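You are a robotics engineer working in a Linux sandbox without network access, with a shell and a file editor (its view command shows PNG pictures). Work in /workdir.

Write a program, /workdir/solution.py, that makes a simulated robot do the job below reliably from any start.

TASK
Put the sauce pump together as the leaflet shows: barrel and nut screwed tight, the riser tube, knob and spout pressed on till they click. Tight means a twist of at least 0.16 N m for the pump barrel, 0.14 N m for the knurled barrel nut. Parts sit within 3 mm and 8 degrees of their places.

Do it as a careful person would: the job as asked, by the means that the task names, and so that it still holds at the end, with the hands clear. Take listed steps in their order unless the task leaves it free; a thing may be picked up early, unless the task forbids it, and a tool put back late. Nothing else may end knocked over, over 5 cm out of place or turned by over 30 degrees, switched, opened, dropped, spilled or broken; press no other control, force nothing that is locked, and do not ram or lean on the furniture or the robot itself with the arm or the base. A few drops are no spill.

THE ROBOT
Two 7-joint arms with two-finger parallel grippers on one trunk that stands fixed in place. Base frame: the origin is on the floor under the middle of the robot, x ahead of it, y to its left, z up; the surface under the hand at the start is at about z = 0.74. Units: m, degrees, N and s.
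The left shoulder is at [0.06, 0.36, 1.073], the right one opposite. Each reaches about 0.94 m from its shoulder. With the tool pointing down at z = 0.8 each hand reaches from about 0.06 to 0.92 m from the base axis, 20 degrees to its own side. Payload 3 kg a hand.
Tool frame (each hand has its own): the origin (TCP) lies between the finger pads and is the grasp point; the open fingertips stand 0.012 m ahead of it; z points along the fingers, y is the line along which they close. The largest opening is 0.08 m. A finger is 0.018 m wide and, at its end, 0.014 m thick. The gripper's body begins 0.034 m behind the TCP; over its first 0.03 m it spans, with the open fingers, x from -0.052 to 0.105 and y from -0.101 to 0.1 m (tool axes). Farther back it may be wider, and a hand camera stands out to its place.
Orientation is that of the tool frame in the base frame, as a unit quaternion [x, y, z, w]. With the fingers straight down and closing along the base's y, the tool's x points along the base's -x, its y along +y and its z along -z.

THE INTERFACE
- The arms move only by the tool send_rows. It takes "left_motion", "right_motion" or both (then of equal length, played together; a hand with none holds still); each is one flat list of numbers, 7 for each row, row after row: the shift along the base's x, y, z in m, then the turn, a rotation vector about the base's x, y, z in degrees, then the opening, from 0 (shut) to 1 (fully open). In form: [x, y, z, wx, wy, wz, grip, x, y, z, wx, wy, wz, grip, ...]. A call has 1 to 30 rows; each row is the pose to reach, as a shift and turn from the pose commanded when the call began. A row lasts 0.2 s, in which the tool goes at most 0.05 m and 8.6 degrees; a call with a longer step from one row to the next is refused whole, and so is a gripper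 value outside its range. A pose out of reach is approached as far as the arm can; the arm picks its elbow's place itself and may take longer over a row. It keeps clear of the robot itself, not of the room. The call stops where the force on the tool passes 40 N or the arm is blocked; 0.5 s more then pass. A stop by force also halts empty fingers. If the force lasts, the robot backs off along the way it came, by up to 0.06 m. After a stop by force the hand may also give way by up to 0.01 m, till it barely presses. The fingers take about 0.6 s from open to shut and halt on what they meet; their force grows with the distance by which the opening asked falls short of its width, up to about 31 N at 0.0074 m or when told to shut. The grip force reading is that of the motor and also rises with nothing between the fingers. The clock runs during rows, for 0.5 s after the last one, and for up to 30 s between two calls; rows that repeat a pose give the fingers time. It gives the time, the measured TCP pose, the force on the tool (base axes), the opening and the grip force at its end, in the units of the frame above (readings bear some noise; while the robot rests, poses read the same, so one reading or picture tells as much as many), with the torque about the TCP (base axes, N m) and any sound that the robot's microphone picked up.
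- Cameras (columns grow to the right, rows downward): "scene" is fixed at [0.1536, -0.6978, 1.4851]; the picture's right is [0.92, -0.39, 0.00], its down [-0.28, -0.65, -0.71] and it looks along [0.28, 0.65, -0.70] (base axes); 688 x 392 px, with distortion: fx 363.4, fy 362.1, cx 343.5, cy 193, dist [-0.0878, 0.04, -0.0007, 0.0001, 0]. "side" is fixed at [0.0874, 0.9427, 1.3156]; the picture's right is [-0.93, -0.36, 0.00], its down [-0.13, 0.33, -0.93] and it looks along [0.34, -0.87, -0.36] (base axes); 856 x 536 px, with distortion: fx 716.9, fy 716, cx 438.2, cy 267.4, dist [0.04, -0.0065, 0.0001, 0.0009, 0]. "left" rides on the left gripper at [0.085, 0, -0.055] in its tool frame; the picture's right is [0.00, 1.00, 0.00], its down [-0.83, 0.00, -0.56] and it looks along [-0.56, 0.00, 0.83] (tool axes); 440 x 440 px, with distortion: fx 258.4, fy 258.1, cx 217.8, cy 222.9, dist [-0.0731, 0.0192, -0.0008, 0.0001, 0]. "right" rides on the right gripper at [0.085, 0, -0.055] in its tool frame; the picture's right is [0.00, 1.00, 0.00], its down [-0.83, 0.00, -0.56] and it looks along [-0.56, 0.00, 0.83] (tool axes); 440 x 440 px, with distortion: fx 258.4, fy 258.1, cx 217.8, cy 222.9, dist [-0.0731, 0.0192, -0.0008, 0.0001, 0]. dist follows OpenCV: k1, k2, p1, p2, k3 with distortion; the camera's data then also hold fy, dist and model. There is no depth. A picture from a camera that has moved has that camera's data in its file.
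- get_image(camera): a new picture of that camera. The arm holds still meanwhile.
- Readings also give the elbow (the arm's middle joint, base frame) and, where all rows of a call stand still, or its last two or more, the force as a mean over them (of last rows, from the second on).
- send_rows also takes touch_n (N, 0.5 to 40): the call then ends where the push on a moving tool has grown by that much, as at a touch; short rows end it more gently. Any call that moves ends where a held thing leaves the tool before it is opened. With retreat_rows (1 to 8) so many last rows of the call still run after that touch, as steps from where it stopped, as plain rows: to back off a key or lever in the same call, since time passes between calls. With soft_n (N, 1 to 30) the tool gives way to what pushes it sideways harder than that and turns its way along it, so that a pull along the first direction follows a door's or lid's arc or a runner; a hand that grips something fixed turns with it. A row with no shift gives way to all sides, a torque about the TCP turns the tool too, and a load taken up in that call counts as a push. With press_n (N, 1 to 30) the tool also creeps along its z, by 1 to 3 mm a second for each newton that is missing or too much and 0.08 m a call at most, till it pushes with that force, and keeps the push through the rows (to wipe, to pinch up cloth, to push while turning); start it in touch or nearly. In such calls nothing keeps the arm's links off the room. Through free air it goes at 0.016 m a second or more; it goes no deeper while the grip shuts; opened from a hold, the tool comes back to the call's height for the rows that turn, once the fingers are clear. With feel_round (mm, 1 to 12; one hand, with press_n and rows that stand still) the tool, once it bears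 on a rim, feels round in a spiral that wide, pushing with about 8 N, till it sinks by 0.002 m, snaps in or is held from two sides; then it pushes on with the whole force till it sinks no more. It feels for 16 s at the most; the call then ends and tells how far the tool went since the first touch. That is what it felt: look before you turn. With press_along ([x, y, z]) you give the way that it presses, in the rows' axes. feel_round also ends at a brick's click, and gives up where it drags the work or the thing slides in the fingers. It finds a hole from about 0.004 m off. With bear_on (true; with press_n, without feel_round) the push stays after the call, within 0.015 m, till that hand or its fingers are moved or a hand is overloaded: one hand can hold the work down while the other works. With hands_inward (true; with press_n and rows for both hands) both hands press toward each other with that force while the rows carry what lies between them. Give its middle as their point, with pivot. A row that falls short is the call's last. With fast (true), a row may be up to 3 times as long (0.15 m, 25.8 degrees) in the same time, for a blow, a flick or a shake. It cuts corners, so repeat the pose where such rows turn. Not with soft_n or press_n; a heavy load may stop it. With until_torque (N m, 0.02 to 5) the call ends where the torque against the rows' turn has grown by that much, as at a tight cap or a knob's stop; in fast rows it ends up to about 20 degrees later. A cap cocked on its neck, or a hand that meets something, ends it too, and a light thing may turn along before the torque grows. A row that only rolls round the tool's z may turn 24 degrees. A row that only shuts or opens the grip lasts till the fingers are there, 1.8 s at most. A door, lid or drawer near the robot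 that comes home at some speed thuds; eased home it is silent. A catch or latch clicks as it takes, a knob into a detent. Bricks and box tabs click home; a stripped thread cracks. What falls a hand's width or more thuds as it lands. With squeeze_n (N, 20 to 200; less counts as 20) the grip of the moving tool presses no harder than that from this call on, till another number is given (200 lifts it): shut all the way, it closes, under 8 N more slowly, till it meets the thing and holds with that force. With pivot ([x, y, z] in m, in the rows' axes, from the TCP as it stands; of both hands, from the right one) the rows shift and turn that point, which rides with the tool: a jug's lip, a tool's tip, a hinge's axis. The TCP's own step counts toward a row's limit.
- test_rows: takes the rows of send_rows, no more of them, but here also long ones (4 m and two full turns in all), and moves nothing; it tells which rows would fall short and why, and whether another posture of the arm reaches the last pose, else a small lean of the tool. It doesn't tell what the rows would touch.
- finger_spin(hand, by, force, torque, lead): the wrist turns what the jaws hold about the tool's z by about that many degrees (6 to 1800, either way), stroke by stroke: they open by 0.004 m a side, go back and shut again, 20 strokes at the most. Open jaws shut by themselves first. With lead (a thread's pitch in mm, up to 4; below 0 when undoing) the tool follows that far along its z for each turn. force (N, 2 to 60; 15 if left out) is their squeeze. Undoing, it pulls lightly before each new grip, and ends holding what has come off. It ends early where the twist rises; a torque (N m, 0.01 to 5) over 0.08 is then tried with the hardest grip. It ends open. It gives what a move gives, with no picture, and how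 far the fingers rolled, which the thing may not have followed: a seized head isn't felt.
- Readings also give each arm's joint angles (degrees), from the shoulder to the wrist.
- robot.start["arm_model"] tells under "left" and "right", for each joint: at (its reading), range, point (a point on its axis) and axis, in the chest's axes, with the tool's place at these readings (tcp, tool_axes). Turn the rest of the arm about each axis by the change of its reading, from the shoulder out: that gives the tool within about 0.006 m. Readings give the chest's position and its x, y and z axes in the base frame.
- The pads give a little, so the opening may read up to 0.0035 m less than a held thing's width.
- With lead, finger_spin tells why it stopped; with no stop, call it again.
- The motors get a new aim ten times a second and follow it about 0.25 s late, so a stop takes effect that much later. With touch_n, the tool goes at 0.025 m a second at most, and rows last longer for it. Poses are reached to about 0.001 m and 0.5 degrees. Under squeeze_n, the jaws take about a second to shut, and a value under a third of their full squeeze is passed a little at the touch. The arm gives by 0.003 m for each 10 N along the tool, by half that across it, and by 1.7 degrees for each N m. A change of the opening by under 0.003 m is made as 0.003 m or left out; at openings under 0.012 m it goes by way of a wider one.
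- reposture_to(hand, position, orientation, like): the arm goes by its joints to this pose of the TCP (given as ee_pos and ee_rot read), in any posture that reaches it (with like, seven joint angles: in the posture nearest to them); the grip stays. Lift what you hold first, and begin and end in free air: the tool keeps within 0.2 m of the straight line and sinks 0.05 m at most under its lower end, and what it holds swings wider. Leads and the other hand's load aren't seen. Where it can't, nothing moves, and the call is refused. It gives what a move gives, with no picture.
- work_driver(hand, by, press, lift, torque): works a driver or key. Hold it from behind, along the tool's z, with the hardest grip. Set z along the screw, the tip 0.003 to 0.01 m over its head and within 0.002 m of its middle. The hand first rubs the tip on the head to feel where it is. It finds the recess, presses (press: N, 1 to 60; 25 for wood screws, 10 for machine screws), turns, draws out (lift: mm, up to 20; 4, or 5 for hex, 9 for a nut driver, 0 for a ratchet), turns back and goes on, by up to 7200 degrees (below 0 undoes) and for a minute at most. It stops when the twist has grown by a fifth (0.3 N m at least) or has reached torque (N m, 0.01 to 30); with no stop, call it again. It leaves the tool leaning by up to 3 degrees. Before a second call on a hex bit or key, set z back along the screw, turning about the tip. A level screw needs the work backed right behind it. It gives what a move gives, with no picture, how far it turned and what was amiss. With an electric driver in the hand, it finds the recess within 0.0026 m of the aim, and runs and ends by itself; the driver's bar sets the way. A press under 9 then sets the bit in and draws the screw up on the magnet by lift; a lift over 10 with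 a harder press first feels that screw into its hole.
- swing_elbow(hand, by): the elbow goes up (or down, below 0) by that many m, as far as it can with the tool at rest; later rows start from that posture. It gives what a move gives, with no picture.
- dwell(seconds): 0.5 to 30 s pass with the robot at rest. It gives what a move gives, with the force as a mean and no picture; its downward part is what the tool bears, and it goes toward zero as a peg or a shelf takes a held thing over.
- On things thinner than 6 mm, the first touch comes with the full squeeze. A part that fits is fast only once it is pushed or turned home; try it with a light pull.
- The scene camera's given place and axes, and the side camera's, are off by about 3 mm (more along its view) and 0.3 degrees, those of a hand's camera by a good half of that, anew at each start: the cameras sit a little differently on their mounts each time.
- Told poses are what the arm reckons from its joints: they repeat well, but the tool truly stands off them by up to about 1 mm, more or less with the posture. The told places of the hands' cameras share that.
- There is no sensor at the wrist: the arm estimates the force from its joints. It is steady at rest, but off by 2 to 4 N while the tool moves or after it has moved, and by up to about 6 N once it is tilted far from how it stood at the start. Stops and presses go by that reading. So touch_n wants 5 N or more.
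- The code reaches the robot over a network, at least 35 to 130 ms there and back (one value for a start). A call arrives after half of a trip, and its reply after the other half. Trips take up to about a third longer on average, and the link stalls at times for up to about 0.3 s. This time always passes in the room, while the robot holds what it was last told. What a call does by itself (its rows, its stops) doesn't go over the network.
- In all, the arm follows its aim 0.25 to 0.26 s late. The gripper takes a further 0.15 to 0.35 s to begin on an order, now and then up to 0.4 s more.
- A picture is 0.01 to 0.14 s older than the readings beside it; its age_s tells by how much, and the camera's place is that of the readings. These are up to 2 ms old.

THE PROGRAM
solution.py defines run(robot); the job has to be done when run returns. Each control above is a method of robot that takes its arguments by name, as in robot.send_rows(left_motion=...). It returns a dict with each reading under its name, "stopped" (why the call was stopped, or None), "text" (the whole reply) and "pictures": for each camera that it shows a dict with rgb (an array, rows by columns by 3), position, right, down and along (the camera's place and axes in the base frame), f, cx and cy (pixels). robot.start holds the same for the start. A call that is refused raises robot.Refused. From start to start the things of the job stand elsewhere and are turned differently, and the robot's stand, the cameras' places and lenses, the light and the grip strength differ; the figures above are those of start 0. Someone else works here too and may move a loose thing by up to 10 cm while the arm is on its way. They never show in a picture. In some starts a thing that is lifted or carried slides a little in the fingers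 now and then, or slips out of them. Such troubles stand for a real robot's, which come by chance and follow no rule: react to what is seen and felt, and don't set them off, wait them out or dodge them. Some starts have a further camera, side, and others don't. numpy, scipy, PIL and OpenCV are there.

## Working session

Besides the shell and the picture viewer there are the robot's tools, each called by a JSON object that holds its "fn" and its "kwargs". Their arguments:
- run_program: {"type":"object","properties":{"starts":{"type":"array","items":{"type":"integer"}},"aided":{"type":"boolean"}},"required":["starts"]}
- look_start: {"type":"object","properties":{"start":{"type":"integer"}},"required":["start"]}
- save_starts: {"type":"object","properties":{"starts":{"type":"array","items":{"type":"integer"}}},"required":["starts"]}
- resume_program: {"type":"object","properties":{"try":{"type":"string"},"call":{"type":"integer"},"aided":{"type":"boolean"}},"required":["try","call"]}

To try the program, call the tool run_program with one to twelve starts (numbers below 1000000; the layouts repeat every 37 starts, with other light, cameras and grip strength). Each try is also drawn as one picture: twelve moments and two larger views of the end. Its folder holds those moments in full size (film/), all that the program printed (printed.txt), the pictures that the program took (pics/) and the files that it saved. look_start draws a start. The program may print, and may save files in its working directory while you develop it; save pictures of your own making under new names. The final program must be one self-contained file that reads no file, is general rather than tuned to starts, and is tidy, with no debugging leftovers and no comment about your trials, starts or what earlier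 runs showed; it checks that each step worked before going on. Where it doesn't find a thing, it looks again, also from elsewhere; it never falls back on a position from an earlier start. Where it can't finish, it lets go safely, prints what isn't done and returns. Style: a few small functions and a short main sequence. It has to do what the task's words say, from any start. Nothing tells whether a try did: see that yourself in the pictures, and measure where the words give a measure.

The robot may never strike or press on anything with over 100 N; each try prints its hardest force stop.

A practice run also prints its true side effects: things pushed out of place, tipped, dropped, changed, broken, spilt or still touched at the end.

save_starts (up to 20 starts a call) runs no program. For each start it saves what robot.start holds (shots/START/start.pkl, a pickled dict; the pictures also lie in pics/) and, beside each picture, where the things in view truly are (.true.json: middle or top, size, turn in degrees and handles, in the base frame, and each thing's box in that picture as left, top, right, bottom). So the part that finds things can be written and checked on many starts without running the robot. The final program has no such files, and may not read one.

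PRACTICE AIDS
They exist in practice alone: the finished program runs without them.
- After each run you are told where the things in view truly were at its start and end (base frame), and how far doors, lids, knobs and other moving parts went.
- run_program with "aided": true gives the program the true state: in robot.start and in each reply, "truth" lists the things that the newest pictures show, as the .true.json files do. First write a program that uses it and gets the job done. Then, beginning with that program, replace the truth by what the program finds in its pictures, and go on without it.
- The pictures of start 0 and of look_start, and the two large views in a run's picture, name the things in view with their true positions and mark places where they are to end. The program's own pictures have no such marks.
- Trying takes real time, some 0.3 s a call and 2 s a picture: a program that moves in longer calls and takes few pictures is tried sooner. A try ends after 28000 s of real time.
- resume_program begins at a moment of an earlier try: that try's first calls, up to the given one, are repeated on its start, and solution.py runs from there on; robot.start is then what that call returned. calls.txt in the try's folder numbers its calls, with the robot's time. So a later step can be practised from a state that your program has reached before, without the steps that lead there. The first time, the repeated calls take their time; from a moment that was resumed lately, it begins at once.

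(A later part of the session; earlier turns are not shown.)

```bash
cd /workdir; cut -c1-220 runs/025_start0/log.txt | grep -v "jaws\|creep" | head -150
```

```text
[17 18s 25r]  lens [-0.85  1.46  0.97]
[30 35s 51r]  lens [-0.05  0.1  -0.76]
[30 35s 54r]   leaflet 0.64
[30 35s 62r]  find block 0.33 share 0.51 err [-0.4  1.9  0.5] tilt 0.0/0 yaw -0.1
[30 35s 69r]  find seal 0.33 share 0.71 err [-0.1  1.3 -0.2] tilt 0.0/0
[30 35s 77r]  find barrel 0.33 share 0.56 err [-0.   1.3 -0.5] tilt 0.0/0
[30 35s 84r]  find plunger 0.33 share 0.64 err [-0.2  1.2 -0.2] tilt 0.0/0
[30 35s 90r]  find spring 0.33 share 0.4 err [0.1 1.  0. ] tilt 0.0/0
[30 35s 97r]  find riser 0.33 share 0.57 err [0.1 1.2 0.1] tilt 0.0/0
[30 35s 102r]  find large ball 0.33 share 0.52 err [-1.4  1.4 -0.6] tilt 0.0/0
[30 35s 107r]  find small ball 0.33 share 0.53 err [-0.8  1.1 -0.8] tilt 0.0/0
[30 35s 113r]  find yellow collar 0.33 share 0.75 err [ 0.3  0.5 -1.2] tilt 0.0/0
[30 35s 119r]  find green collar 0.33 share 0.78 err [-0.2  0.4 -1.8] tilt 0.0/0
[30 35s 129r]  find lid 0.33 share 0.65 err [ 1.   0.6 -1.7] tilt 0.0/0 yaw 0.0
[30 35s 136r]  find knob 0.33 share 0.82 err [-0.1  0.6 -1.4] tilt 0.0/0
[30 35s 143r]  find nut 0.33 share 0.78 err [ 0.3  0.6 -1.8] tilt 179.5/0
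[30 35s 149r]  find spout 0.33 share 0.4 err [ 0.2  0.4 -1. ] tilt 88.9/90
[30 35s 149r] == large ball
[32 69s 182r]  pick large ball left [0.439 0.066 0.778] lean [-0. -0.] roll 26 final cost 0.0 crowd 0.87
[34 73s 186r]   refine pick large ball 1 share 0.58 err [-0.2  1.2 -0.4] tilt 0.0/0
[43 86s 212r]   fit measure_block block share 0.58 moved [ 0.57 -1.18 -0.73] err [ 0.2  0.7 -0.2] tilt 0.0/0 yaw -0.1
[51 97s 229r]   fit measure_block block share 0.63 moved [-0.41 -0.14 -0.47] err [-0.2  0.6 -0.7] tilt 0.0/0 yaw -0.0
[51 97s 229r]   sits large ball share 0.4 off [0.09 0.46 0.21] err [-0.6  1.3 -0.5] tilt 0.0/1
[51 97s 229r]  done large ball err [-0.6  0.8 -0.7] tilt 0.0/1
[51 97s 229r] == small ball
[52 97s 231r]  pick small ball left [ 0.439 -0.004  0.774] lean [-0.  0.] roll -83 final cost 0.0 crowd 1.7
[54 103s 240r]   refine pick small ball 1 share 0.32 err [-0.2  0.7 -1. ] tilt 0.0/0
[63 116s 262r]   fit measure_block block share 0.6 moved [-0.   -0.22 -0.2 ] err [-0.2  0.4 -0.9] tilt 0.0/0 yaw 0.1
[71 127s 278r]   fit measure_block block share 0.5 moved [ 0.57 -0.17 -0.15] err [ 0.1  0.2 -1.1] tilt 0.0/0 yaw -0.5
[71 127s 278r]   sits small ball share 0.46 off [ 0.34  0.44 -0.16] err [-0.1  0.5 -1.2] tilt 0.0/1
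[71 127s 278r]  done small ball err [-0.4  0.1 -1.1] tilt 0.0/1
[71 127s 278r] == seal
[72 127s 279r]  pick seal left [0.445 0.134 0.778] lean [0. 0.] roll -26 final cost 0.0 crowd 7.36
[74 133s 287r]   refine pick seal 1 share 0.75 err [-0.3  0.5 -0.7] tilt 0.0/0
[84 148s 319r]   fit measure_block block share 0.64 moved [-0.5   0.17  0.05] err [-0.1  0.4 -1. ] tilt 0.0/0 yaw 0.0
[92 160s 337r]   fit measure_block block share 0.63 moved [-0.02  0.08 -0.08] err [-0.2  0.5 -1.1] tilt 0.0/0 yaw 0.0
[92 160s 337r]   sits seal share 0.72 off [0.07 0.48 1.36] err [0.5 1.1 0.1] tilt 0.0/0
[92 160s 337r]  done seal err [ 0.4  0.7 -1.3] tilt 0.0/0
[92 160s 337r] == barrel
[93 160s 341r]  pick barrel left [0.655 0.126 0.84 ] lean [-0.  0.] roll -6 final cost 0.0 crowd 0.09
[95 166s 346r]   refine pick barrel 1 share 0.51 err [-0.2  0.5 -1.4] tilt 0.0/0
[101 176s 359r]   fit measure_hold barrel share 0.51 moved [ 0.1  -0.57 -0.84] err [ 0.3  0.3 -1.9] tilt 0.6/0
[104 180s 370r]   fit measure_hold barrel share 0.48 moved [-0.15  0.37 -0.14] err [ 0.1 -0.4 -2. ] tilt 0.2/1
[104 180s 370r]   fit measure_block block share 0.58 moved [ 0.28  0.02 -0.22] err [ 0.2  0.5 -1.3] tilt 0.0/0 yaw 0.1
[111 189s 389r]  stroke barrel left [ 0.467 -0.14   0.869] lean [0. 0.] roll 109 36
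[139 282s 556r]    reply: ['stopped in row 19 (left hand): the torque grew by the amount asked; the commanded pose is now the measured one']
[144 300s 597r]    reply: ['stopped in row 29 (left hand): the torque grew by the amount asked; the commanded pose is now the measured one']
[151 308s 612r]   fit measure_block block share 0.55 moved [-0.22 -0.27 -0.03] err [ 0.9  1.2 -1.3] tilt 0.0/0 yaw 0.6
[151 308s 612r]   sits barrel share 0.49 off [-0.07 -0.52 -0.01] err [ 0.4  0.9 -1.9] tilt 0.0/0
[151 308s 612r]  done barrel err [ 0.5  1.4 -1.8] tilt 0.0/0
[151 308s 612r] == riser
[152 308s 615r]  pick riser left [0.655 0.016 0.865] lean [ 0. -0.] roll -2 final cost 0.0 crowd 0.09
[154 314s 620r]   refine pick riser 1 share 0.59 err [ 0.1  0.6 -0.8] tilt 0.0/0
[159 321s 636r]   fit measure_hold riser share 0.54 moved [ 0.45 -1.46 -0.58] err [ 0.2 -0.3 -2.4] tilt 0.1/0
[162 326s 647r]   fit measure_hold riser share 0.48 moved [-0.15 -0.19  0.33] err [ 0.2 -0.  -2.3] tilt 0.5/0
[162 326s 647r]   fit measure_block block share 0.46 moved [ 0.29 -0.31  0.1 ] err [ 0.8  0.9 -1.3] tilt 0.0/0 yaw -0.2
[167 350s 703r]    reply: ['the left tool went since the first touch: [0.0013, -0.0019, -0.0009]']
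[172 355s 715r]    reply: ['heard: snap']
[173 356s 717r]   press True z 880.0
[178 361s 725r]   fit measure_block block share 0.52 moved [-0.04  0.2  -0.07] err [-0.2  1.1 -1.3] tilt 0.0/0 yaw -0.2
[178 361s 725r]   sits riser share 0.55 off [ 0.02 -0.01 -0.07] err [ 0.2  1.  -1.9] tilt 0.0/0
[178 361s 725r]  done riser err [ 0.2  1.  -1.8] tilt 0.0/0
[178 361s 725r] == lid
[180 366s 730r]  pick lid right [ 0.656 -0.374  0.779] lean [ 0. -0.] roll 46 final cost 0.0 crowd 0.35
[186 373s 741r]   fit measure_block block share 0.51 moved [-0.18 -0.78  0.43] err [-0.4  0.3 -0.9] tilt 0.0/0 yaw -0.1
[188 377s 748r]   refine pick lid 1 share 0.63 err [0.1 0.7 0.2] tilt 0.0/0 yaw 0.2
[194 390s 769r]   fit measure_hold lid share 0.63 moved [ 0.08  0.16 -0.15] err [ 0.4  1.2 -0.2] tilt 0.3/0 yaw -0.0
[197 394s 777r]   fit measure_hold lid share 0.64 moved [ 0.03  0.01 -0.01] err [-0.5  0.7  0.2] tilt 0.3/0 yaw -0.1
[206 410s 803r]   fit measure_block block share 0.41 moved [ 0.2  -0.04  0.12] err [-0.3  0.3 -0.8] tilt 0.0/0 yaw -0.4
[206 410s 803r]   sits lid share 0.6 off [ 0.37 -0.4   0.73] err [-0.   0.9 -0.2] tilt 0.0/0 yaw -0.2
[206 410s 803r]  done lid err [-0.5  1.3 -0.9] tilt 0.0/0 yaw -0.4
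[206 410s 803r] == spring
[208 416s 815r]  pick spring left [0.492 0.027 0.803] lean [0. 0.] roll 24 final cost 0.0 crowd 0.1
[210 420s 820r]   refine pick spring 1 share 0.39 err [ 0.5  0.2 -0.8] tilt 0.0/0
[216 429s 833r]   fit measure_hold spring share 0.39 moved [-0.24  0.44  0.19] err [ 0.5 -0.3 -1.2] tilt 0.7/0
[219 434s 842r]   fit measure_hold spring share 0.37 moved [-0.09 -0.12 -0.5 ] err [-0.3 -0.2 -2.2] tilt 0.6/1
[219 434s 842r]   fit measure_block block share 0.48 moved [-0.63 -0.26 -0.61] err [-0.8  0.  -1.4] tilt 0.0/0 yaw -0.2
[227 447s 862r]   fit measure_block block share 0.39 moved [ 0.08 -0.36 -0.38] err [-0.6 -0.3 -1.8] tilt 0.0/0 yaw 0.1
[227 447s 862r]   sits spring share 0.42 off [0.02 0.58 0.42] err [ 0.2  0.4 -0.8] tilt 0.0/0
[227 447s 862r]  done spring err [ 0.2 -0.2 -1.3] tilt 0.0/0
[227 447s 862r] == plunger
[228 447s 865r]  pick plunger left [0.372 0.083 0.828] lean [0. 0.] roll 4 final cost 0.0 crowd 0.09
[230 453s 870r]   refine pick plunger 1 share 0.74 err [ 0.   0.3 -0.8] tilt 0.0/0
[236 461s 882r]   fit measure_hold plunger share 0.61 moved [-0.13 -0.51  0.45] err [ 0.5  0.5 -0. ] tilt 0.4/0
[239 466s 891r]   fit measure_hold plunger share 0.67 moved [0.07 0.43 0.27] err [-0.4  0.5  0.1] tilt 0.2/0
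[239 466s 891r]   fit measure_block block share 0.55 moved [1.27 0.29 0.06] err [ 0.7 -0.  -1.7] tilt 0.0/0 yaw 0.1
[243 490s 963r]    reply: ['the left tool went since the first touch: [0.0015, -0.0015, -0.0012]']
[248 496s 975r]   fit measure_block block share 0.53 moved [-0.12  0.11  0.19] err [ 0.5  0.1 -1.5] tilt 0.0/0 yaw -0.1
[248 496s 975r]   sits plunger share 0.53 off [-0.77  0.05  0.26] err [-0.4  0.3 -1.5] tilt 0.0/0
[248 496s 975r]  done plunger err [ 0.4  0.2 -1.8] tilt 0.0/0
[248 496s 975r] == nut
[255 508s 991r]  find nut 0.04 share 0.59 err [ 0.1  0.1 -0.1] tilt 178.8/0
[255 508s 991r] !! Trying again: there is no way to grasp the nut.
[261 518s 1005r]  find nut 0.04 share 0.58 err [-0.1  0.1  0.1] tilt 178.8/0
[261 518s 1006r] !! Trying again: there is no way to grasp the nut.
[267 529s 1020r]  find nut 0.04 share 0.59 err [ 0.1  0.2 -0.5] tilt 0.0/0
[268 529s 1036r]  pick nut right [ 0.545 -0.31   0.771] lean [-0.  0.] roll 39 final cost 0.67 crowd 2.86
[270 542s 1041r]   refine pick nut 1 share 0.55 err [ 0.1  0.1 -0.3] tilt 0.0/0
[270 542s 1041r]   refine pick nut 3 share 0.59 err [ 0.1  0.2 -0.4] tilt 0.0/0
[276 552s 1057r]   fit measure_hold nut share 0.39 moved [-0.01  0.33  0.43] err [-0.3  0.5  0.1] tilt 0.3/0
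[279 556s 1067r]   fit measure_hold nut share 0.4 moved [-0.01 -0.16  0.13] err [0.2 0.1 0. ] tilt 0.1/0
[279 556s 1067r]   fit measure_block block share 0.53 moved [0.   0.01 0.74] err [ 0.4  0.1 -0.8] tilt 0.0/0 yaw -0.2
[285 567s 1090r]  stroke nut right [ 0.464 -0.14   0.876] lean [-19. -39.] roll 73 24
[321 688s 1360r]    reply: ['stopped in row 14 (right hand): the torque grew by the amount asked; the commanded pose is now the measured one']
[328 696s 1378r]   fit measure_block block share 0.47 moved [0.55 1.44 0.77] err [ 0.7  1.5 -0. ] tilt 0.0/0 yaw 0.2
[328 696s 1378r]   sits nut share 0.38 off [-0.39 -0.72 -0.28] err [ 0.5  1.  -0.3] tilt 0.0/0
[328 696s 1378r]  done nut err [ 0.9  1.7 -0. ] tilt 0.0/0
[328 696s 1378r] == yellow collar
[329 696s 1389r]  pick yellow collar right [ 0.564 -0.378  0.768] lean [-0.  0.] roll -15 final cost 0.67 crowd 4.57
[331 706s 1397r]   refine pick yellow collar 1 share 0.73 err [ 0.9  0.5 -0.9] tilt 0.0/0
[337 715s 1414r]   fit measure_hold yellow collar share 0.54 moved [ 0.61  0.35 -0.03] err [ 1.4  0.8 -1.1] tilt 0.4/0
[340 720s 1429r]   fit measure_hold yellow collar share 0.55 moved [ 0.08  0.23 -0.21] err [ 0.5  1.6 -0.8] tilt 0.4/1
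[340 720s 1429r]   fit measure_block block share 0.53 moved [-0.34  0.01 -0.09] err [ 0.4  1.5 -0.1] tilt 0.0/0 yaw 0.3
[348 734s 1460r]   fit measure_block block share 0.47 moved [0.21 0.1  0.2 ] err [0.6 1.6 0.1] tilt 0.0/0 yaw 0.3
[348 734s 1460r]   sits yellow collar share 0.62 off [-1.07 -0.76 -1.08] err [ 0.7  1.  -1. ] tilt 0.0/0
[348 734s 1460r]  done yellow collar err [1.8 1.8 0.1] tilt 0.0/0
[348 734s 1460r] == green collar
[349 734s 1471r]  pick green collar right [ 0.424 -0.362  0.768] lean [-0.  0.] roll 50 final cost 0.67 crowd 4.16
[351 742s 1477r]   refine pick green collar 1 share 0.72 err [ 0.1  1.2 -1.5] tilt 0.0/0
[357 752s 1489r]   fit measure_hold green collar share 0.53 moved [-0.02  0.56  0.5 ] err [-0.   1.6 -0.7] tilt 0.6/0
[360 756s 1497r]   fit measure_hold green collar share 0.53 moved [ 0.05  0.26 -0.06] err [-0.2  1.7 -1.3] tilt 0.5/1
[360 756s 1497r]   fit measure_block block share 0.52 moved [ 0.02  0.23 -0.15] err [ 0.6  1.9 -0. ] tilt 0.0/0 yaw 0.3
[368 769s 1518r]   fit measure_block block share 0.49 moved [-0.04 -0.59 -0.02] err [ 0.6  1.3 -0.1] tilt 0.0/0 yaw 0.2
[368 769s 1518r]   sits green collar share 0.6 off [-0.44 -0.62 -1.  ] err [ 0.3  0.8 -1.1] tilt 0.0/0
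[368 769s 1518r]  done green collar err [ 0.7  1.4 -0.1] tilt 0.0/0
[368 769s 1518r] == knob
[369 769s 1534r]  pick knob right [ 0.45  -0.309  0.771] lean [ 0. -0.] roll 38 final cost 0.67 crowd 3.1
[371 780s 1540r]   refine pick knob 1 share 0.81 err [-0.1  0.4 -0.2] tilt 0.0/0
[377 790s 1553r]   fit measure_hold knob share 0.69 moved [0.02 0.45 0.01] err [-0.3  0.9 -0.3] tilt 0.2/0
[380 794s 1562r]   fit measure_hold knob share 0.63 moved [ 0.08  0.15 -0.03] err [ 0.1  0.6 -0.2] tilt 0.3/0
[380 794s 1562r]   fit measure_block block share 0.48 moved [-0.23 -0.22 -0.09] err [ 0.4  1.1 -0.2] tilt 0.0/0 yaw 0.4
[391 807s 1602r]    reply: ['heard: snap']
[392 808s 1605r]   press True z 941.4
[397 813s 1616r]   fit measure_block block share 0.59 moved [ 0.16  0.3  -0.38] err [ 0.6  1.4 -0.5] tilt 0.0/0 yaw 0.5
[397 813s 1616r]   sits knob share 0.71 off [-0.67 -0.76 -0.26] err [ 0.   0.7 -0.8] tilt 0.0/0
[397 813s 1616r]  done knob err [ 0.7  1.5 -0.5] tilt 0.0/0
[397 813s 1616r] == spout
[403 822s 1629r]  find spout 0.04 share 0.55 err [ 0.4  0.5 -0.6] tilt 90.2/90
[404 822s 1635r]  pick spout right [ 0.399 -0.416  0.767] lean [ 0. -7.] roll -33 PASS cost 6.67 crowd 4.6
[406 830s 1640r]   refine pick spout 1 share 0.53 err [ 1.7  0.9 -0.9] tilt 90.1/90
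[406 830s 1640r]   refine pick spout 3 share 0.53 err [ 0.5  0.6 -0.8] tilt 90.7/90
[412 839s 1653r]   fit measure_hold spout share 0.37 moved [-0.12 -0.11 -1.06] err [ 0.5 -0.7 -0.9] tilt 89.1/90
[415 844s 1664r]  meeting right [ 0.58  -0.     1.051] lean [ 44. -14.] roll -61 left [0.637 0.016 1.072] lean [-45. -14.] roll 65 1.5
[416 844s 1665r]   fit measure_hold spout share 0.44 moved [-0.85 -1.02  0.7 ] err [ 0.2 -0.3 -1.1] tilt 55.2/55
[418 848s 1674r]   fit hand_over spout share 0.59 moved [ 0.48  0.55 -0.05] err [ 0.5 -0.5 -0.6] tilt 55.0/55
[426 860s 1699r]   fit measure_hold spout share 0.62 moved [ 0.42 -0.17 -0.09] err [ 0.8 -1.2 -0.6] tilt 54.8/55
[429 863s 1706r]   fit measure_hold spout share 0.57 moved [ 0.79  0.03 -0.42] err [ 1.  -0.1 -2.1] tilt 0.7/0
[429 863s 1707r]   fit measure_block block share 0.55 moved [-0.05  0.12  0.13] err [ 0.5  1.5 -0.4] tilt 0.0/0 yaw 0.5
[442 879s 1753r]    reply: ['heard: snap']
[443 880s 1757r]   press True z 919.4
```

```bash
cd /workdir; cut -c1-220 runs/025_start1/log.txt | sed -n '/== nut/,$p' | grep -v "jaws" | head -90; echo; echo ------; cut -c1-260 runs/025_start2/log.txt | sed -n '/stroke nut/,$p' | head -60
```

```text
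[279 531s 993r] == nut
[281 542s 1010r]  pick nut right [ 0.546 -0.31   0.77 ] lean [0. 0.] roll 27 final cost 0.67 crowd 3.3
[283 546s 1016r]   refine pick nut 1 share 0.51 err [ 0.5 -0.5 -0.2] tilt 0.0/0
[286 552s 1021r]   creep left 0.28 z 771.1 calls 1 F [-0.4, -0.6, 1.0]
[289 556s 1030r]   fit measure_hold nut share 0.37 moved [0.03 0.02 0.15] err [-0.2 -0.5  0.5] tilt 0.4/0
[292 560s 1040r]   fit measure_hold nut share 0.43 moved [ 0.49  0.74 -0.48] err [ 1.3 -0.  -1. ] tilt 0.9/0
[292 560s 1040r]   fit measure_block block share 0.51 moved [-0.1   0.43  0.52] err [0.3 0.1 0.2] tilt 0.0/0 yaw 0.1
[295 569s 1054r]   creep left 0.4 z 903.4 calls 1 F [0.2, 1.1, -0.6]
[298 571s 1060r]  stroke nut right [ 0.541 -0.121  0.877] lean [-21. -38.] roll 73 24
[300 583s 1072r]   creep left -0.43 z 876.5 calls 1 F [0.8, 2.2, 1.4]
[334 697s 1336r]    reply: ['stopped in row 15 (right hand): the torque grew by the amount asked; the commanded pose is now the measured one']
[341 706s 1355r]   fit measure_block block share 0.51 moved [0.74 1.41 0.06] err [0.9 0.5 0.3] tilt 0.0/0 yaw -0.4
[341 706s 1355r]   sits nut share 0.42 off [-0.6  -0.98 -0.1 ] err [ 0.6 -0.4  0.2] tilt 0.0/0
[341 706s 1355r]  done nut err [1.2 0.6 0.3] tilt 0.0/0
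[341 706s 1355r] == yellow collar
[347 715s 1371r]  find yellow collar 0.04 share 0.7 err [ 0.2  0.  -0.3] tilt 89.5/90
[348 715s 1376r]    test: right hand would fall short: row 4, 5, 6, 7 (row 4: joint 2, 4 at its end (1 is at the shoulder); short by 0.006 m and 32.0 degree
[350 722s 1384r]    test: left hand would fall short: row 4, 5 (row 4: the arm would meet the other arm; short by 0.076 m and 13.0 degrees; another posture 
[351 722s 1385r]  pick yellow collar right [ 0.391 -0.383  0.763] lean [ 1. 35.] roll -43 final cost 6.07 crowd 6.9
[353 727s 1393r]   refine pick yellow collar 1 share 0.74 err [ 0.3 -0.4 -0.4] tilt 89.3/90
[353 727s 1393r]   refine pick yellow collar 3 share 0.72 err [ 0.3 -0.1 -0.3] tilt 89.4/90
[356 733s 1401r]   creep left -0.21 z 763.1 calls 1 F [0.2, -0.3, 1.4]
[359 736s 1410r]   fit measure_hold yellow collar share 0.6 moved [ 0.    0.01 -0.49] err [ 1.  -0.5 -0.7] tilt 89.3/90
[362 743s 1425r]   fit measure_hold yellow collar share 0.61 moved [0.55 0.05 0.27] err [ 1.8 -0.4  0.7] tilt 0.2/180
[362 743s 1425r]   fit measure_block block share 0.37 moved [-1.92 -0.8   0.41] err [-0.7 -0.3  0.7] tilt 0.0/0 yaw 0.5
[365 748s 1438r]   creep left 30.7 z 933.7 calls 1 F [1.4, 4.3, 4.5]
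[367 762s 1481r]   creep left 25.0 z 928.0 calls 1 F [2.4, 4.6, 1.6]
[368 767s 1492r]   creep left -25.32 z 982.1 calls 1 F [1.9, 4.6, -0.6]
[368 767s 1492r] !! Trying again: the yellow collar did not go home; it stayed 25 mm above its place.
[369 771s 1498r] !! Trying again: the right hand did not get through: None.
[376 780s 1517r]   fit measure_block block share 0.49 moved [ 0.89  0.11 -0.47] err [ 1.1 -0.2  0.3] tilt 0.0/0 yaw 0.1
[380 790s 1540r]   fit measure_hold yellow collar share 0.61 moved [0.37 0.01 0.3 ] err [2.  0.1 1.3] tilt 0.2/180
[380 790s 1540r]   fit measure_block block share 0.45 moved [-1.22 -0.53  0.55] err [ 0.1 -0.7  0.8] tilt 0.0/0 yaw 0.8
[383 796s 1550r]   creep left 32.9 z 935.9 calls 1 F [-0.5, 3.4, 0.3]
[384 806s 1585r]    reply: ['the right tool went since the first touch: [0.0008, 0.0011, -0.007]']
[385 807s 1587r]   creep left 25.2 z 928.2 calls 1 F [-0.2, 3.8, 2.1]
[386 812s 1599r]   creep left -24.56 z 981.1 calls 1 F [0.2, 3.2, -1.0]
[386 812s 1599r] !! Trying again: the yellow collar did not go home; it stayed 25 mm above its place.
[387 817s 1608r] !! Trying again: the right hand did not get through: None.
[394 826s 1627r]   fit measure_block block share 0.42 moved [ 0.79  0.42 -0.49] err [ 0.8 -0.3  0.3] tilt 0.0/0 yaw 0.5
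[398 836s 1648r]   fit measure_hold yellow collar share 0.6 moved [0.29 0.03 0.28] err [ 2.2 -0.1  0.5] tilt 0.4/180
[398 836s 1648r]   fit measure_block block share 0.45 moved [-1.02 -0.13  0.29] err [ 0.1 -0.5  0.6] tilt 0.0/0 yaw 1.2
[401 841s 1659r]   creep left 37.2 z 940.2 calls 1 F [-1.0, 3.3, 0.2]
[403 854s 1697r]   creep left 32.8 z 935.8 calls 1 F [0.1, 3.2, 0.5]
[404 860s 1710r]   creep left -32.36 z 988.4 calls 1 F [0.5, 3.9, -0.2]
[404 860s 1710r] !! Trying again: the yellow collar did not go home; it stayed 33 mm above its place.
[405 864s 1719r] !! Trying again: the right hand did not get through: None.
[405 864s 1719r] !! Stopped: the yellow collar is not in its place after 6 tries. Not done: yellow collar, green collar, knob, spout
[408 872s 1738r]   creep left 19.5 z 778.3 calls 2 F [0.4, 0.3, -0.2]
[411 878s 1750r] end

------
[287 528s 1010r]  stroke nut right [0.542 0.067 0.877] lean [ -9. -43.] roll 77 18
[289 539s 1021r]   creep left 0.69 z 877.1 calls 1 F [-2.5, 0.6, -1.7]
[290 541s 1024r]   jaws 0.0 -> 49.5 Mz -0.08 -0.08
[292 546s 1040r]   jaws 58.6 -> 58.4 Mz 0.12 0.12
[294 551s 1048r]   jaws 0.0 -> 49.5 Mz -0.12 -0.07
[296 556s 1063r]   jaws 58.6 -> 58.4 Mz 0.05 0.07
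[298 562s 1074r]   jaws 0.0 -> 49.5 Mz -0.13 -0.19
[300 568s 1089r]   jaws 58.6 -> 58.4 Mz -0.01 0.0
[302 573s 1098r]   jaws 0.0 -> 49.5 Mz -0.22 -0.27
[304 579s 1115r]   jaws 58.6 -> 58.4 Mz -0.03 -0.05
[306 584s 1125r]   jaws 0.0 -> 49.5 Mz -0.23 -0.22
[308 590s 1141r]   jaws 58.6 -> 58.4 Mz -0.02 -0.05
[310 595s 1150r]   jaws 0.0 -> 49.5 Mz -0.14 -0.16
[312 600s 1168r]   jaws 58.6 -> 58.4 Mz 0.13 0.12
[314 606s 1177r]   jaws 0.0 -> 49.5 Mz -0.17 -0.13
[316 611s 1193r]   jaws 58.6 -> 58.4 Mz -0.05 -0.02
[318 616s 1201r]   jaws 0.0 -> 49.5 Mz -0.23 -0.04
[320 622s 1218r]   jaws 58.6 -> 58.4 Mz -0.04 -0.02
[322 628s 1227r]   jaws 0.0 -> 49.5 Mz -0.1 -0.08
[324 633s 1242r]   jaws 58.6 -> 58.4 Mz 0.1 0.13
[326 638s 1249r]   jaws 0.0 -> 49.5 Mz -0.25 -0.24
[328 643s 1265r]   jaws 58.6 -> 58.4 Mz 0.12 0.14
[330 649s 1274r]   jaws 0.0 -> 49.5 Mz -0.22 -0.29
[332 655s 1290r]   jaws 58.6 -> 58.4 Mz 0.0 0.01
[334 660s 1299r]   jaws 0.0 -> 49.5 Mz -0.13 -0.15
[335 664s 1313r]    reply: ['stopped in row 15 (right hand): the torque grew by the amount asked; the commanded pose is now the measured one']
[337 668s 1322r]   jaws 58.6 -> 58.4 Mz 0.51 0.16
[338 668s 1323r]   jaws 58.6 -> 58.4 Mz 0.16 0.17
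[339 669s 1325r] !! Trying again: the right hand did not get through: None.
[340 669s 1326r]    test: right hand would fall short: row 1 (row 1: the arm is stretched; short by 0.041 m and 0.0 degrees; another posture of the arm reac
[341 669s 1326r]    test: right hand would fall short: row 1 (row 1: the arm is stretched; short by 0.041 m and 0.0 degrees; another posture of the arm reac
[342 669s 1327r]    test: right hand would fall short: row 1 (row 1: the arm is stretched; short by 0.041 m and 0.0 degrees; another posture of the arm reac
[343 669s 1327r]    test: right hand would fall short: row 1 (row 1: the arm is stretched; short by 0.041 m and 0.0 degrees; another posture of the arm reac
[343 669s 1327r] !! Trying again: the right hand can't look at [0.55 0.07 0.87].
[344 669s 1327r]    test: right hand would fall short: row 1 (row 1: the arm is stretched; short by 0.041 m and 0.0 degrees; another posture of the arm reac
[345 669s 1328r]    test: right hand would fall short: row 1 (row 1: the arm is stretched; short by 0.041 m and 0.0 degrees; another posture of the arm reac
[346 669s 1328r]    test: right hand would fall short: row 1 (row 1: the arm is stretched; short by 0.041 m and 0.0 degrees; another posture of the arm reac
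[347 669s 1329r]    test: right hand would fall short: row 1 (row 1: the arm is stretched; short by 0.041 m and 0.0 degrees; another posture of the arm reac
[347 669s 1329r] !! Trying again: the right hand can't look at [0.55 0.07 0.87].
[348 669s 1329r]    test: right hand would fall short: row 1 (row 1: the arm is stretched; short by 0.041 m and 0.0 degrees; another posture of the arm reac
[349 669s 1329r]    test: right hand would fall short: row 1 (row 1: the arm is stretched; short by 0.041 m and 0.0 degrees; another posture of the arm reac
[350 669s 1330r]    test: right hand would fall short: row 1 (row 1: the arm is stretched; short by 0.041 m and 0.0 degrees; another posture of the arm reac
[351 669s 1330r]    test: right hand would fall short: row 1 (row 1: the arm is stretched; short by 0.041 m and 0.0 degrees; another posture of the arm reac
[351 669s 1330r] !! Trying again: the right hand can't look at [0.55 0.07 0.87].
[352 669s 1331r]    test: right hand would fall short: row 1 (row 1: the arm is stretched; short by 0.041 m and 0.0 degrees; another posture of the arm reac
[353 669s 1331r]    test: right hand would fall short: row 1 (row 1: the arm is stretched; short by 0.041 m and 0.0 degrees; another posture of the arm reac
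[354 669s 1331r]    test: right hand would fall short: row 1 (row 1: the arm is stretched; short by 0.041 m and 0.0 degrees; another posture of the arm reac
[355 669s 1332r]    test: right hand would fall short: row 1 (row 1: the arm is stretched; short by 0.041 m and 0.0 degrees; another posture of the arm reac
[355 669s 1332r] !! Trying again: the right hand can't look at [0.55 0.07 0.87].
[356 669s 1332r]    test: right hand would fall short: row 1 (row 1: the arm is stretched; short by 0.041 m and 0.0 degrees; another posture of the arm reac
[357 669s 1332r]    test: right hand would fall short: row 1 (row 1: the arm is stretched; short by 0.041 m and 0.0 degrees; another posture of the arm reac
[358 669s 1333r]    test: right hand would fall short: row 1 (row 1: the arm is stretched; short by 0.041 m and 0.0 degrees; another posture of the arm reac
[359 669s 1333r]    test: right hand would fall short: row 1 (row 1: the arm is stretched; short by 0.041 m and 0.0 degrees; another posture of the arm reac
[359 669s 1333r] !! Trying again: the right hand can't look at [0.55 0.07 0.87].
[359 669s 1333r] !! Stopped: the nut is not in its place after 6 tries. Not done: nut, yellow collar, green collar, knob, spout
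[360 672s 1334r] !! While clearing away: the right hand did not get through: None.
[360 672s 1334r] end
```

```bash
cd /workdir; cut -c1-260 runs/025_start3/log.txt | sed -n '/== barrel/,$p' | head -40; sed -n '90,104p' runs/025_start3/calls.txt | cut -c1-250
```

```text
[95 164s 346r] == barrel
[96 164s 349r]  pick barrel left [0.756 0.274 0.842] lean [0. 0.] roll -2 final cost 0.0 crowd 0.09
[98 170s 355r]   refine pick barrel 1 share 0.49 err [ 0.9 -0.  -0.2] tilt 0.0/0
[101 176s 361r]   creep left 0.04 z 840.3 calls 1 F [-0.3, -1.1, 0.6]
[102 177s 364r]   jaws 0.0 -> 39.7 Mz 0.06 0.06
[103 179s 366r]    reply: ['stopped in row 5 (left hand): the held thing left the tool; the commanded pose is now the measured one']
[103 179s 366r] !! Trying again: the barrel left the left hand.
[105 182s 369r]    reply: ['stopped in row 14 (left hand): the force on the tool passed its limit at 40 N (the readings are from after the stop); the commanded pose is now the measured one']
[105 182s 369r] !! Trying again: the left hand did not get through: stopped in row 14 (left hand): the force on the tool passed its limit at 40 N (the readings are from after the stop); the commanded pose is now the measured one.
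[107 185s 374r]    reply: ['stopped in row 13 (left hand): the force on the tool passed its limit at 40 N (the readings are from after the stop); the commanded pose is now the measured one']
[107 185s 374r] !! Trying again: the left hand did not get through: stopped in row 13 (left hand): the force on the tool passed its limit at 40 N (the readings are from after the stop); the commanded pose is now the measured one.
[109 188s 378r]    reply: ['stopped in row 13 (left hand): the force on the tool passed its limit at 40 N (the readings are from after the stop); the commanded pose is now the measured one']
[109 188s 378r] !! Trying again: the left hand did not get through: stopped in row 13 (left hand): the force on the tool passed its limit at 40 N (the readings are from after the stop); the commanded pose is now the measured one.
[111 192s 381r]    reply: ['stopped in row 13 (left hand): the force on the tool passed its limit at 40 N (the readings are from after the stop); the commanded pose is now the measured one']
[111 192s 381r] !! Trying again: the left hand did not get through: stopped in row 13 (left hand): the force on the tool passed its limit at 40 N (the readings are from after the stop); the commanded pose is now the measured one.
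[113 195s 385r]    reply: ['stopped in row 13 (left hand): the force on the tool passed its limit at 40 N (the readings are from after the stop); the commanded pose is now the measured one']
[113 195s 385r] !! Trying again: the left hand did not get through: stopped in row 13 (left hand): the force on the tool passed its limit at 40 N (the readings are from after the stop); the commanded pose is now the measured one.
[113 195s 385r] !! Stopped: the barrel is not in its place after 6 tries. Not done: barrel, riser, lid, spring, plunger, nut, yellow collar, green collar, knob, spout
[114 200s 391r] end
90 157.7 s send_rows
91 158.9 s send_rows
92 160.4 s send_rows
93 160.5 s test_rows
94 163.9 s send_rows
95 163.9 s get_image
96 165.7 s test_rows
97 170.3 s send_rows
98 170.3 s get_image
99 171.6 s send_rows
100 172.7 s send_rows
101 175.7 s send_rows
102 177.3 s send_rows
103 178.7 s send_rows
104 178.8 s test_rows
```

```bash
cd /workdir; ls runs/025_start3/ runs/025_start3/film; ls runs/025_start3/pics | tail; ls runs/ | tail -8
```

```text
runs/025_start3/:
calls.txt
events.pkl
film
film.png
log.txt
pics
printed.txt
solution.py
state_30.pkl
state_52.pkl
state_72.pkl
state_95.pkl

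runs/025_start3/film:
00_0s.png
01_13s.png
02_23s.png
03_70s.png
04_81s.png
05_95s.png
06_106s.png
07_120s.png
08_135s.png
09_160s.png
10_182s.png
11_200s.png
091_left.json
091_left.png
100_left.json
100_left.png
103_left.json
103_left.png
115_left.json
115_left.png
119_left.json
119_left.png
023_start57
023_start59
023_start65
024_start0
025_start0
025_start1
025_start2
025_start3
```

View /workdir/runs/025_start3/film.png

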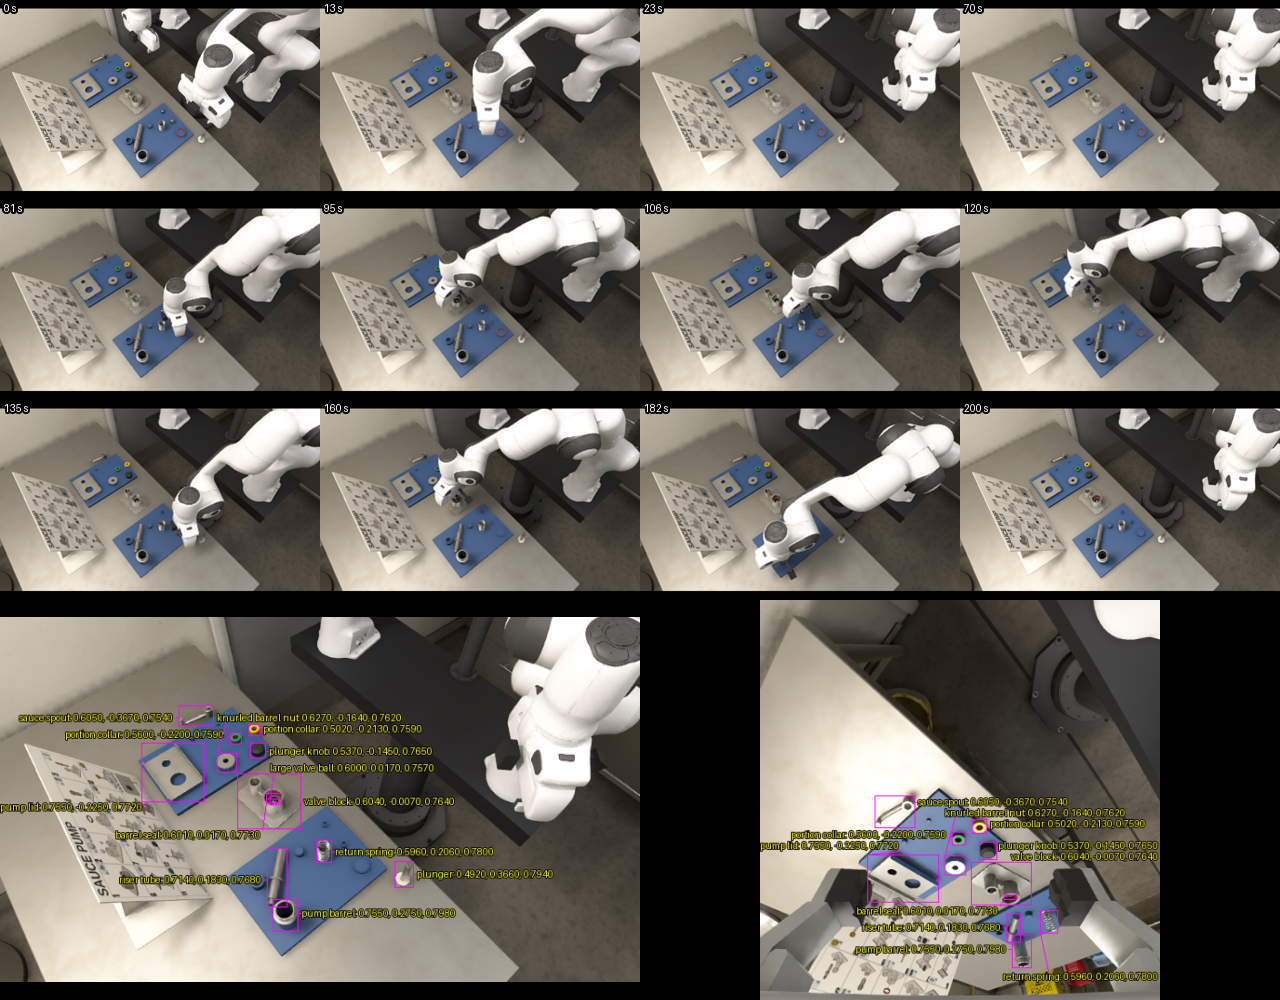

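```bash
cd /workdir; for s in 0 1 2; do echo "#### $s"; grep -E "==|creep|reply|press" runs/025_start$s/log.txt | grep -v "torque grew" | cut -c1-130 | awk '/==/{printf "\n%s %s:", $5, $6; next} /creep/{printf " [L%s z%s F%s%s%s]", $6,$8,$12,$13,$14; next} /went/{printf " FEEL%s%s%s", $(NF-2),$(NF-1),$NF; next} /snap/{printf " SNAP"; next} /press/{printf " P%s", $7}' | head -12; echo; done; sed -n '/== spring/,/== plunger/p' runs/025_start1/log.txt | cut -c1-200
```

```text
#### 0

large ball: [L-0.18 z778.4 F[-0.2,0.0,0.1]] [L0.0 z802.0 F[1.5,-0.4,0.2]]
small ball: [L-0.33 z773.7 F[1.2,0.3,0.7]] [L0.2 z802.2 F[1.3,1.4,1.1]]
seal : [L1.62 z776.1 F[1.6,0.8,0.4]] [L0.3 z789.3 F[2.1,0.1,1.9]]
barrel : [L0.31 z839.4 F[1.8,0.0,1.0]] [L4.34 z868.4 F[1.4,-0.4,-0.4]] [L-0.18 z868.5 F[1.6,0.6,1.2]]
riser : [L0.17 z863.9 F[0.7,0.6,1.1]] [L20.14 z896.4 F[1.4,-1.1,-1.2]] FEEL[0.0013,-0.0019,-0.0009]'] SNAP P880.0
lid : [L0.09 z781.4 F[1.8,-0.9,0.4]] [L6.34 z866.8 F[0.5,-1.3,-0.5]]
spring : [L0.9 z802.6 F[1.6,0.4,0.9]] [L-0.7 z881.3 F[1.4,-1.7,0.5]]
plunger : [L-0.29 z827.2 F[1.0,0.4,0.4]] [L44.32 z949.6 F[-0.2,0.1,1.4]] FEEL[0.0015,-0.0015,-0.0012]']
nut : [L0.35 z770.9 F[0.8,0.5,-1.8]] [L0.3 z903.3 F[-1.2,-1.9,-0.3]] [L0.12 z876.0 F[-0.7,-3.4,0.7]]
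yellow collar: [L0.04 z768.6 F[-0.4,0.8,1.0]] [L0.1 z903.1 F[-1.0,-0.3,0.6]]
green collar: [L0.53 z768.5 F[1.5,0.2,0.2]] [L-0.8 z910.2 F[-0.9,-1.5,-0.2]]

#### 1

large ball: [L-0.16 z777.1 F[0.7,0.8,0.3]] [L-0.2 z801.8 F[0.6,0.9,0.5]]
small ball: [L-0.23 z773.5 F[0.0,0.8,-0.1]] [L0.3 z802.3 F[-0.5,0.5,-0.3]]
seal : [L1.78 z776.2 F[-0.7,1.2,2.3]] [L12.2 z801.2 F[-0.1,1.3,0.1]] FEEL(lefthand):i
barrel : [L-0.98 z838.3 F[-0.3,1.0,0.2]] [L5.03 z868.9 F[0.0,0.6,-2.9]] [L-0.19 z868.7 F[1.2,0.0,1.2]]
riser : [L0.75 z864.5 F[0.7,-0.6,-0.9]] [L6.59 z883.0 F[-0.1,0.8,0.2]] SNAP P881.4
lid : [L-0.32 z780.6 F[1.7,0.5,0.1]] [L6.18 z865.9 F[0.1,2.1,0.5]]
spring : [L-0.17 z759.4 F[0.7,1.0,0.6]] [L0.14 z1028.6 F[1.1,0.4,1.8]] [L29.8 z911.8 F[1.9,0.6,1.5]] FEEL3(righthand)
plunger : [L-0.13 z827.4 F[-0.4,0.5,1.0]] [L6.07 z912.7 F[0.4,0.3,1.1]]
nut : [L0.28 z771.1 F[-0.4,-0.6,1.0]] [L0.4 z903.4 F[0.2,1.1,-0.6]] [L-0.43 z876.5 F[0.8,2.2,1.4]]
yellow collar: [L-0.21 z763.1 F[0.2,-0.3,1.4]] [L30.7 z933.7 F[1.4,4.3,4.5]] [L25.0 z928.0 F[2.4,4.6,1.6]] [L-25.32 z982.1 F[1.9,4.6,-0.6]] [L32.9 z935.9 F[-0.5,3.4,0.3]] FEEL[0.0008,0.0011,-0.007]'] [L25.2 z928.2 F[-0.2,3.8,2.1]] [L-24.56 z981.1 F[0.2,3.2,-1.0]] [L37.2 z940.2 F[-1.0,3.3,0.2]] [L32.8 z935.8 F[0.1,3.2,0.5]] [L-32.36 z988.4 F[0.5,3.9,-0.2]] [L19.5 z778.3 F[0.4,0.3,-0.2]]
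#### 2

large ball: [L0.58 z779.7 F[-1.4,-0.6,0.2]] [L0.3 z802.3 F[0.0,-0.4,-0.2]]
small ball: [L-0.35 z775.8 F[-0.9,-1.0,-0.4]] [L0.3 z802.3 F[1.2,-1.1,-0.4]]
seal : [L1.78 z776.4 F[0.2,0.2,0.1]] [L11.8 z800.8 F[-0.6,0.4,-0.3]] FEEL(lefthand):i
barrel : [L0.64 z840.3 F[0.2,-0.3,-0.1]] [L4.88 z869.9 F[1.0,-0.3,-2.5]] [L0.04 z868.9 F[-0.2,0.8,-0.3]]
riser : [L-0.28 z864.5 F[-0.8,-0.6,0.2]] [L8.28 z883.0 F[0.5,-1.6,0.1]] SNAP P881.8
lid : [L0.04 z780.5 F[-0.5,0.0,-0.5]] [L5.97 z865.5 F[-0.3,0.7,0.2]]
spring : [L0.6 z802.7 F[0.3,0.2,0.7]] [L-0.4 z881.6 F[0.3,0.4,0.5]]
plunger : [L0.24 z841.3 F[0.5,-0.4,1.5]] [L5.11 z913.2 F[-0.2,0.2,2.1]]
nut : [L-0.36 z769.7 F[-0.7,-0.5,-0.2]] [L0.1 z903.1 F[-0.8,0.8,-1.1]] [L0.69 z877.1 F[-2.5,0.6,-1.7]]
[213 410s 775r] == spring
[220 422s 795r]  find spring 0.04 share 0.37 err [-0.3 -0.  -0.8] tilt 90.0/90
[221 422s 801r]  pick spring left [0.371 0.146 0.759] lean [-0. -0.] roll 77 PASS cost 6.33 crowd 2.53
[223 430s 806r]   refine pick spring 1 share 0.35 err [ 1.1  0.3 -2. ] tilt 89.6/90
[223 430s 806r]   refine pick spring 3 share 0.35 err [-0.2  0.1 -0.5] tilt 89.6/90
[226 436s 814r]   creep left -0.17 z 759.4 calls 1 F [0.7, 1.0, 0.6]
[227 437s 818r]   jaws 0.0 -> 30.2 Mz 0.27 0.26
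[229 440s 824r]   fit measure_hold spring share 0.37 moved [ 1.67  0.13 -1.18] err [ 1.4 -0.1 -0.9] tilt 89.8/90
[232 446s 838r]  meeting left [0.58  0.    1.011] lean [-52. -16.] roll 143 right [ 0.567 -0.025  1.028] lean [ 51. -17.] roll 74 1.5
[233 446s 839r]   fit measure_hold spring share 0.38 moved [-0.12  0.27  0.25] err [ 1.1 -0.3 -2.4] tilt 51.5/52
[235 452s 851r]   fit hand_over spring share 0.39 moved [-0.12  2.95  0.01] err [ 0.8  2.6 -2.5] tilt 51.9/52
[238 458s 861r]   creep left 0.14 z 1028.6 calls 1 F [1.1, 0.4, 1.8]
[239 459s 864r]   jaws 0.0 -> 30.7 Mz 0.36 0.38
[240 461s 866r]   jaws 47.5 -> 47.3 Mz 0.14 0.12
[243 468s 878r]   fit measure_hold spring share 0.38 moved [-1.86  1.98 -0.11] err [-0.3  4.4 -2.4] tilt 52.1/52
[246 472s 888r]   fit measure_hold spring share 0.4 moved [-0.19  0.51 -0.15] err [-0.6  3.3 -3.9] tilt 0.3/2
[246 472s 888r]   fit measure_block block share 0.51 moved [-0.03  0.11  0.47] err [ 0.2  0.  -0.4] tilt 0.0/0 yaw -0.0
[250 478s 901r]   creep left 29.8 z 911.8 calls 2 F [1.9, 0.6, 1.5]
[251 484s 919r]    reply: ['the right tool went since the first touch: [-0.0014, 0.0027, -0.0321]', 'stopped in row 3 (right hand): it sank and bears again, or is held from two sides; the commanded po
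[252 486s 922r]   jaws 37.5 -> 37.7 Mz 0.09 0.09
[256 491s 929r]   fit measure_block block share 0.39 moved [ 0.5  -0.07  0.43] err [ 0.7 -0.  -0. ] tilt 0.0/0 yaw -0.2
[256 491s 929r]   sits spring share 0.42 off [-0.12 -0.01  0.35] err [0.7 0.1 0.8] tilt 0.0/0
[256 491s 929r]  done spring err [0.9 0.1 0.5] tilt 0.0/0
[256 491s 929r] == plunger
```

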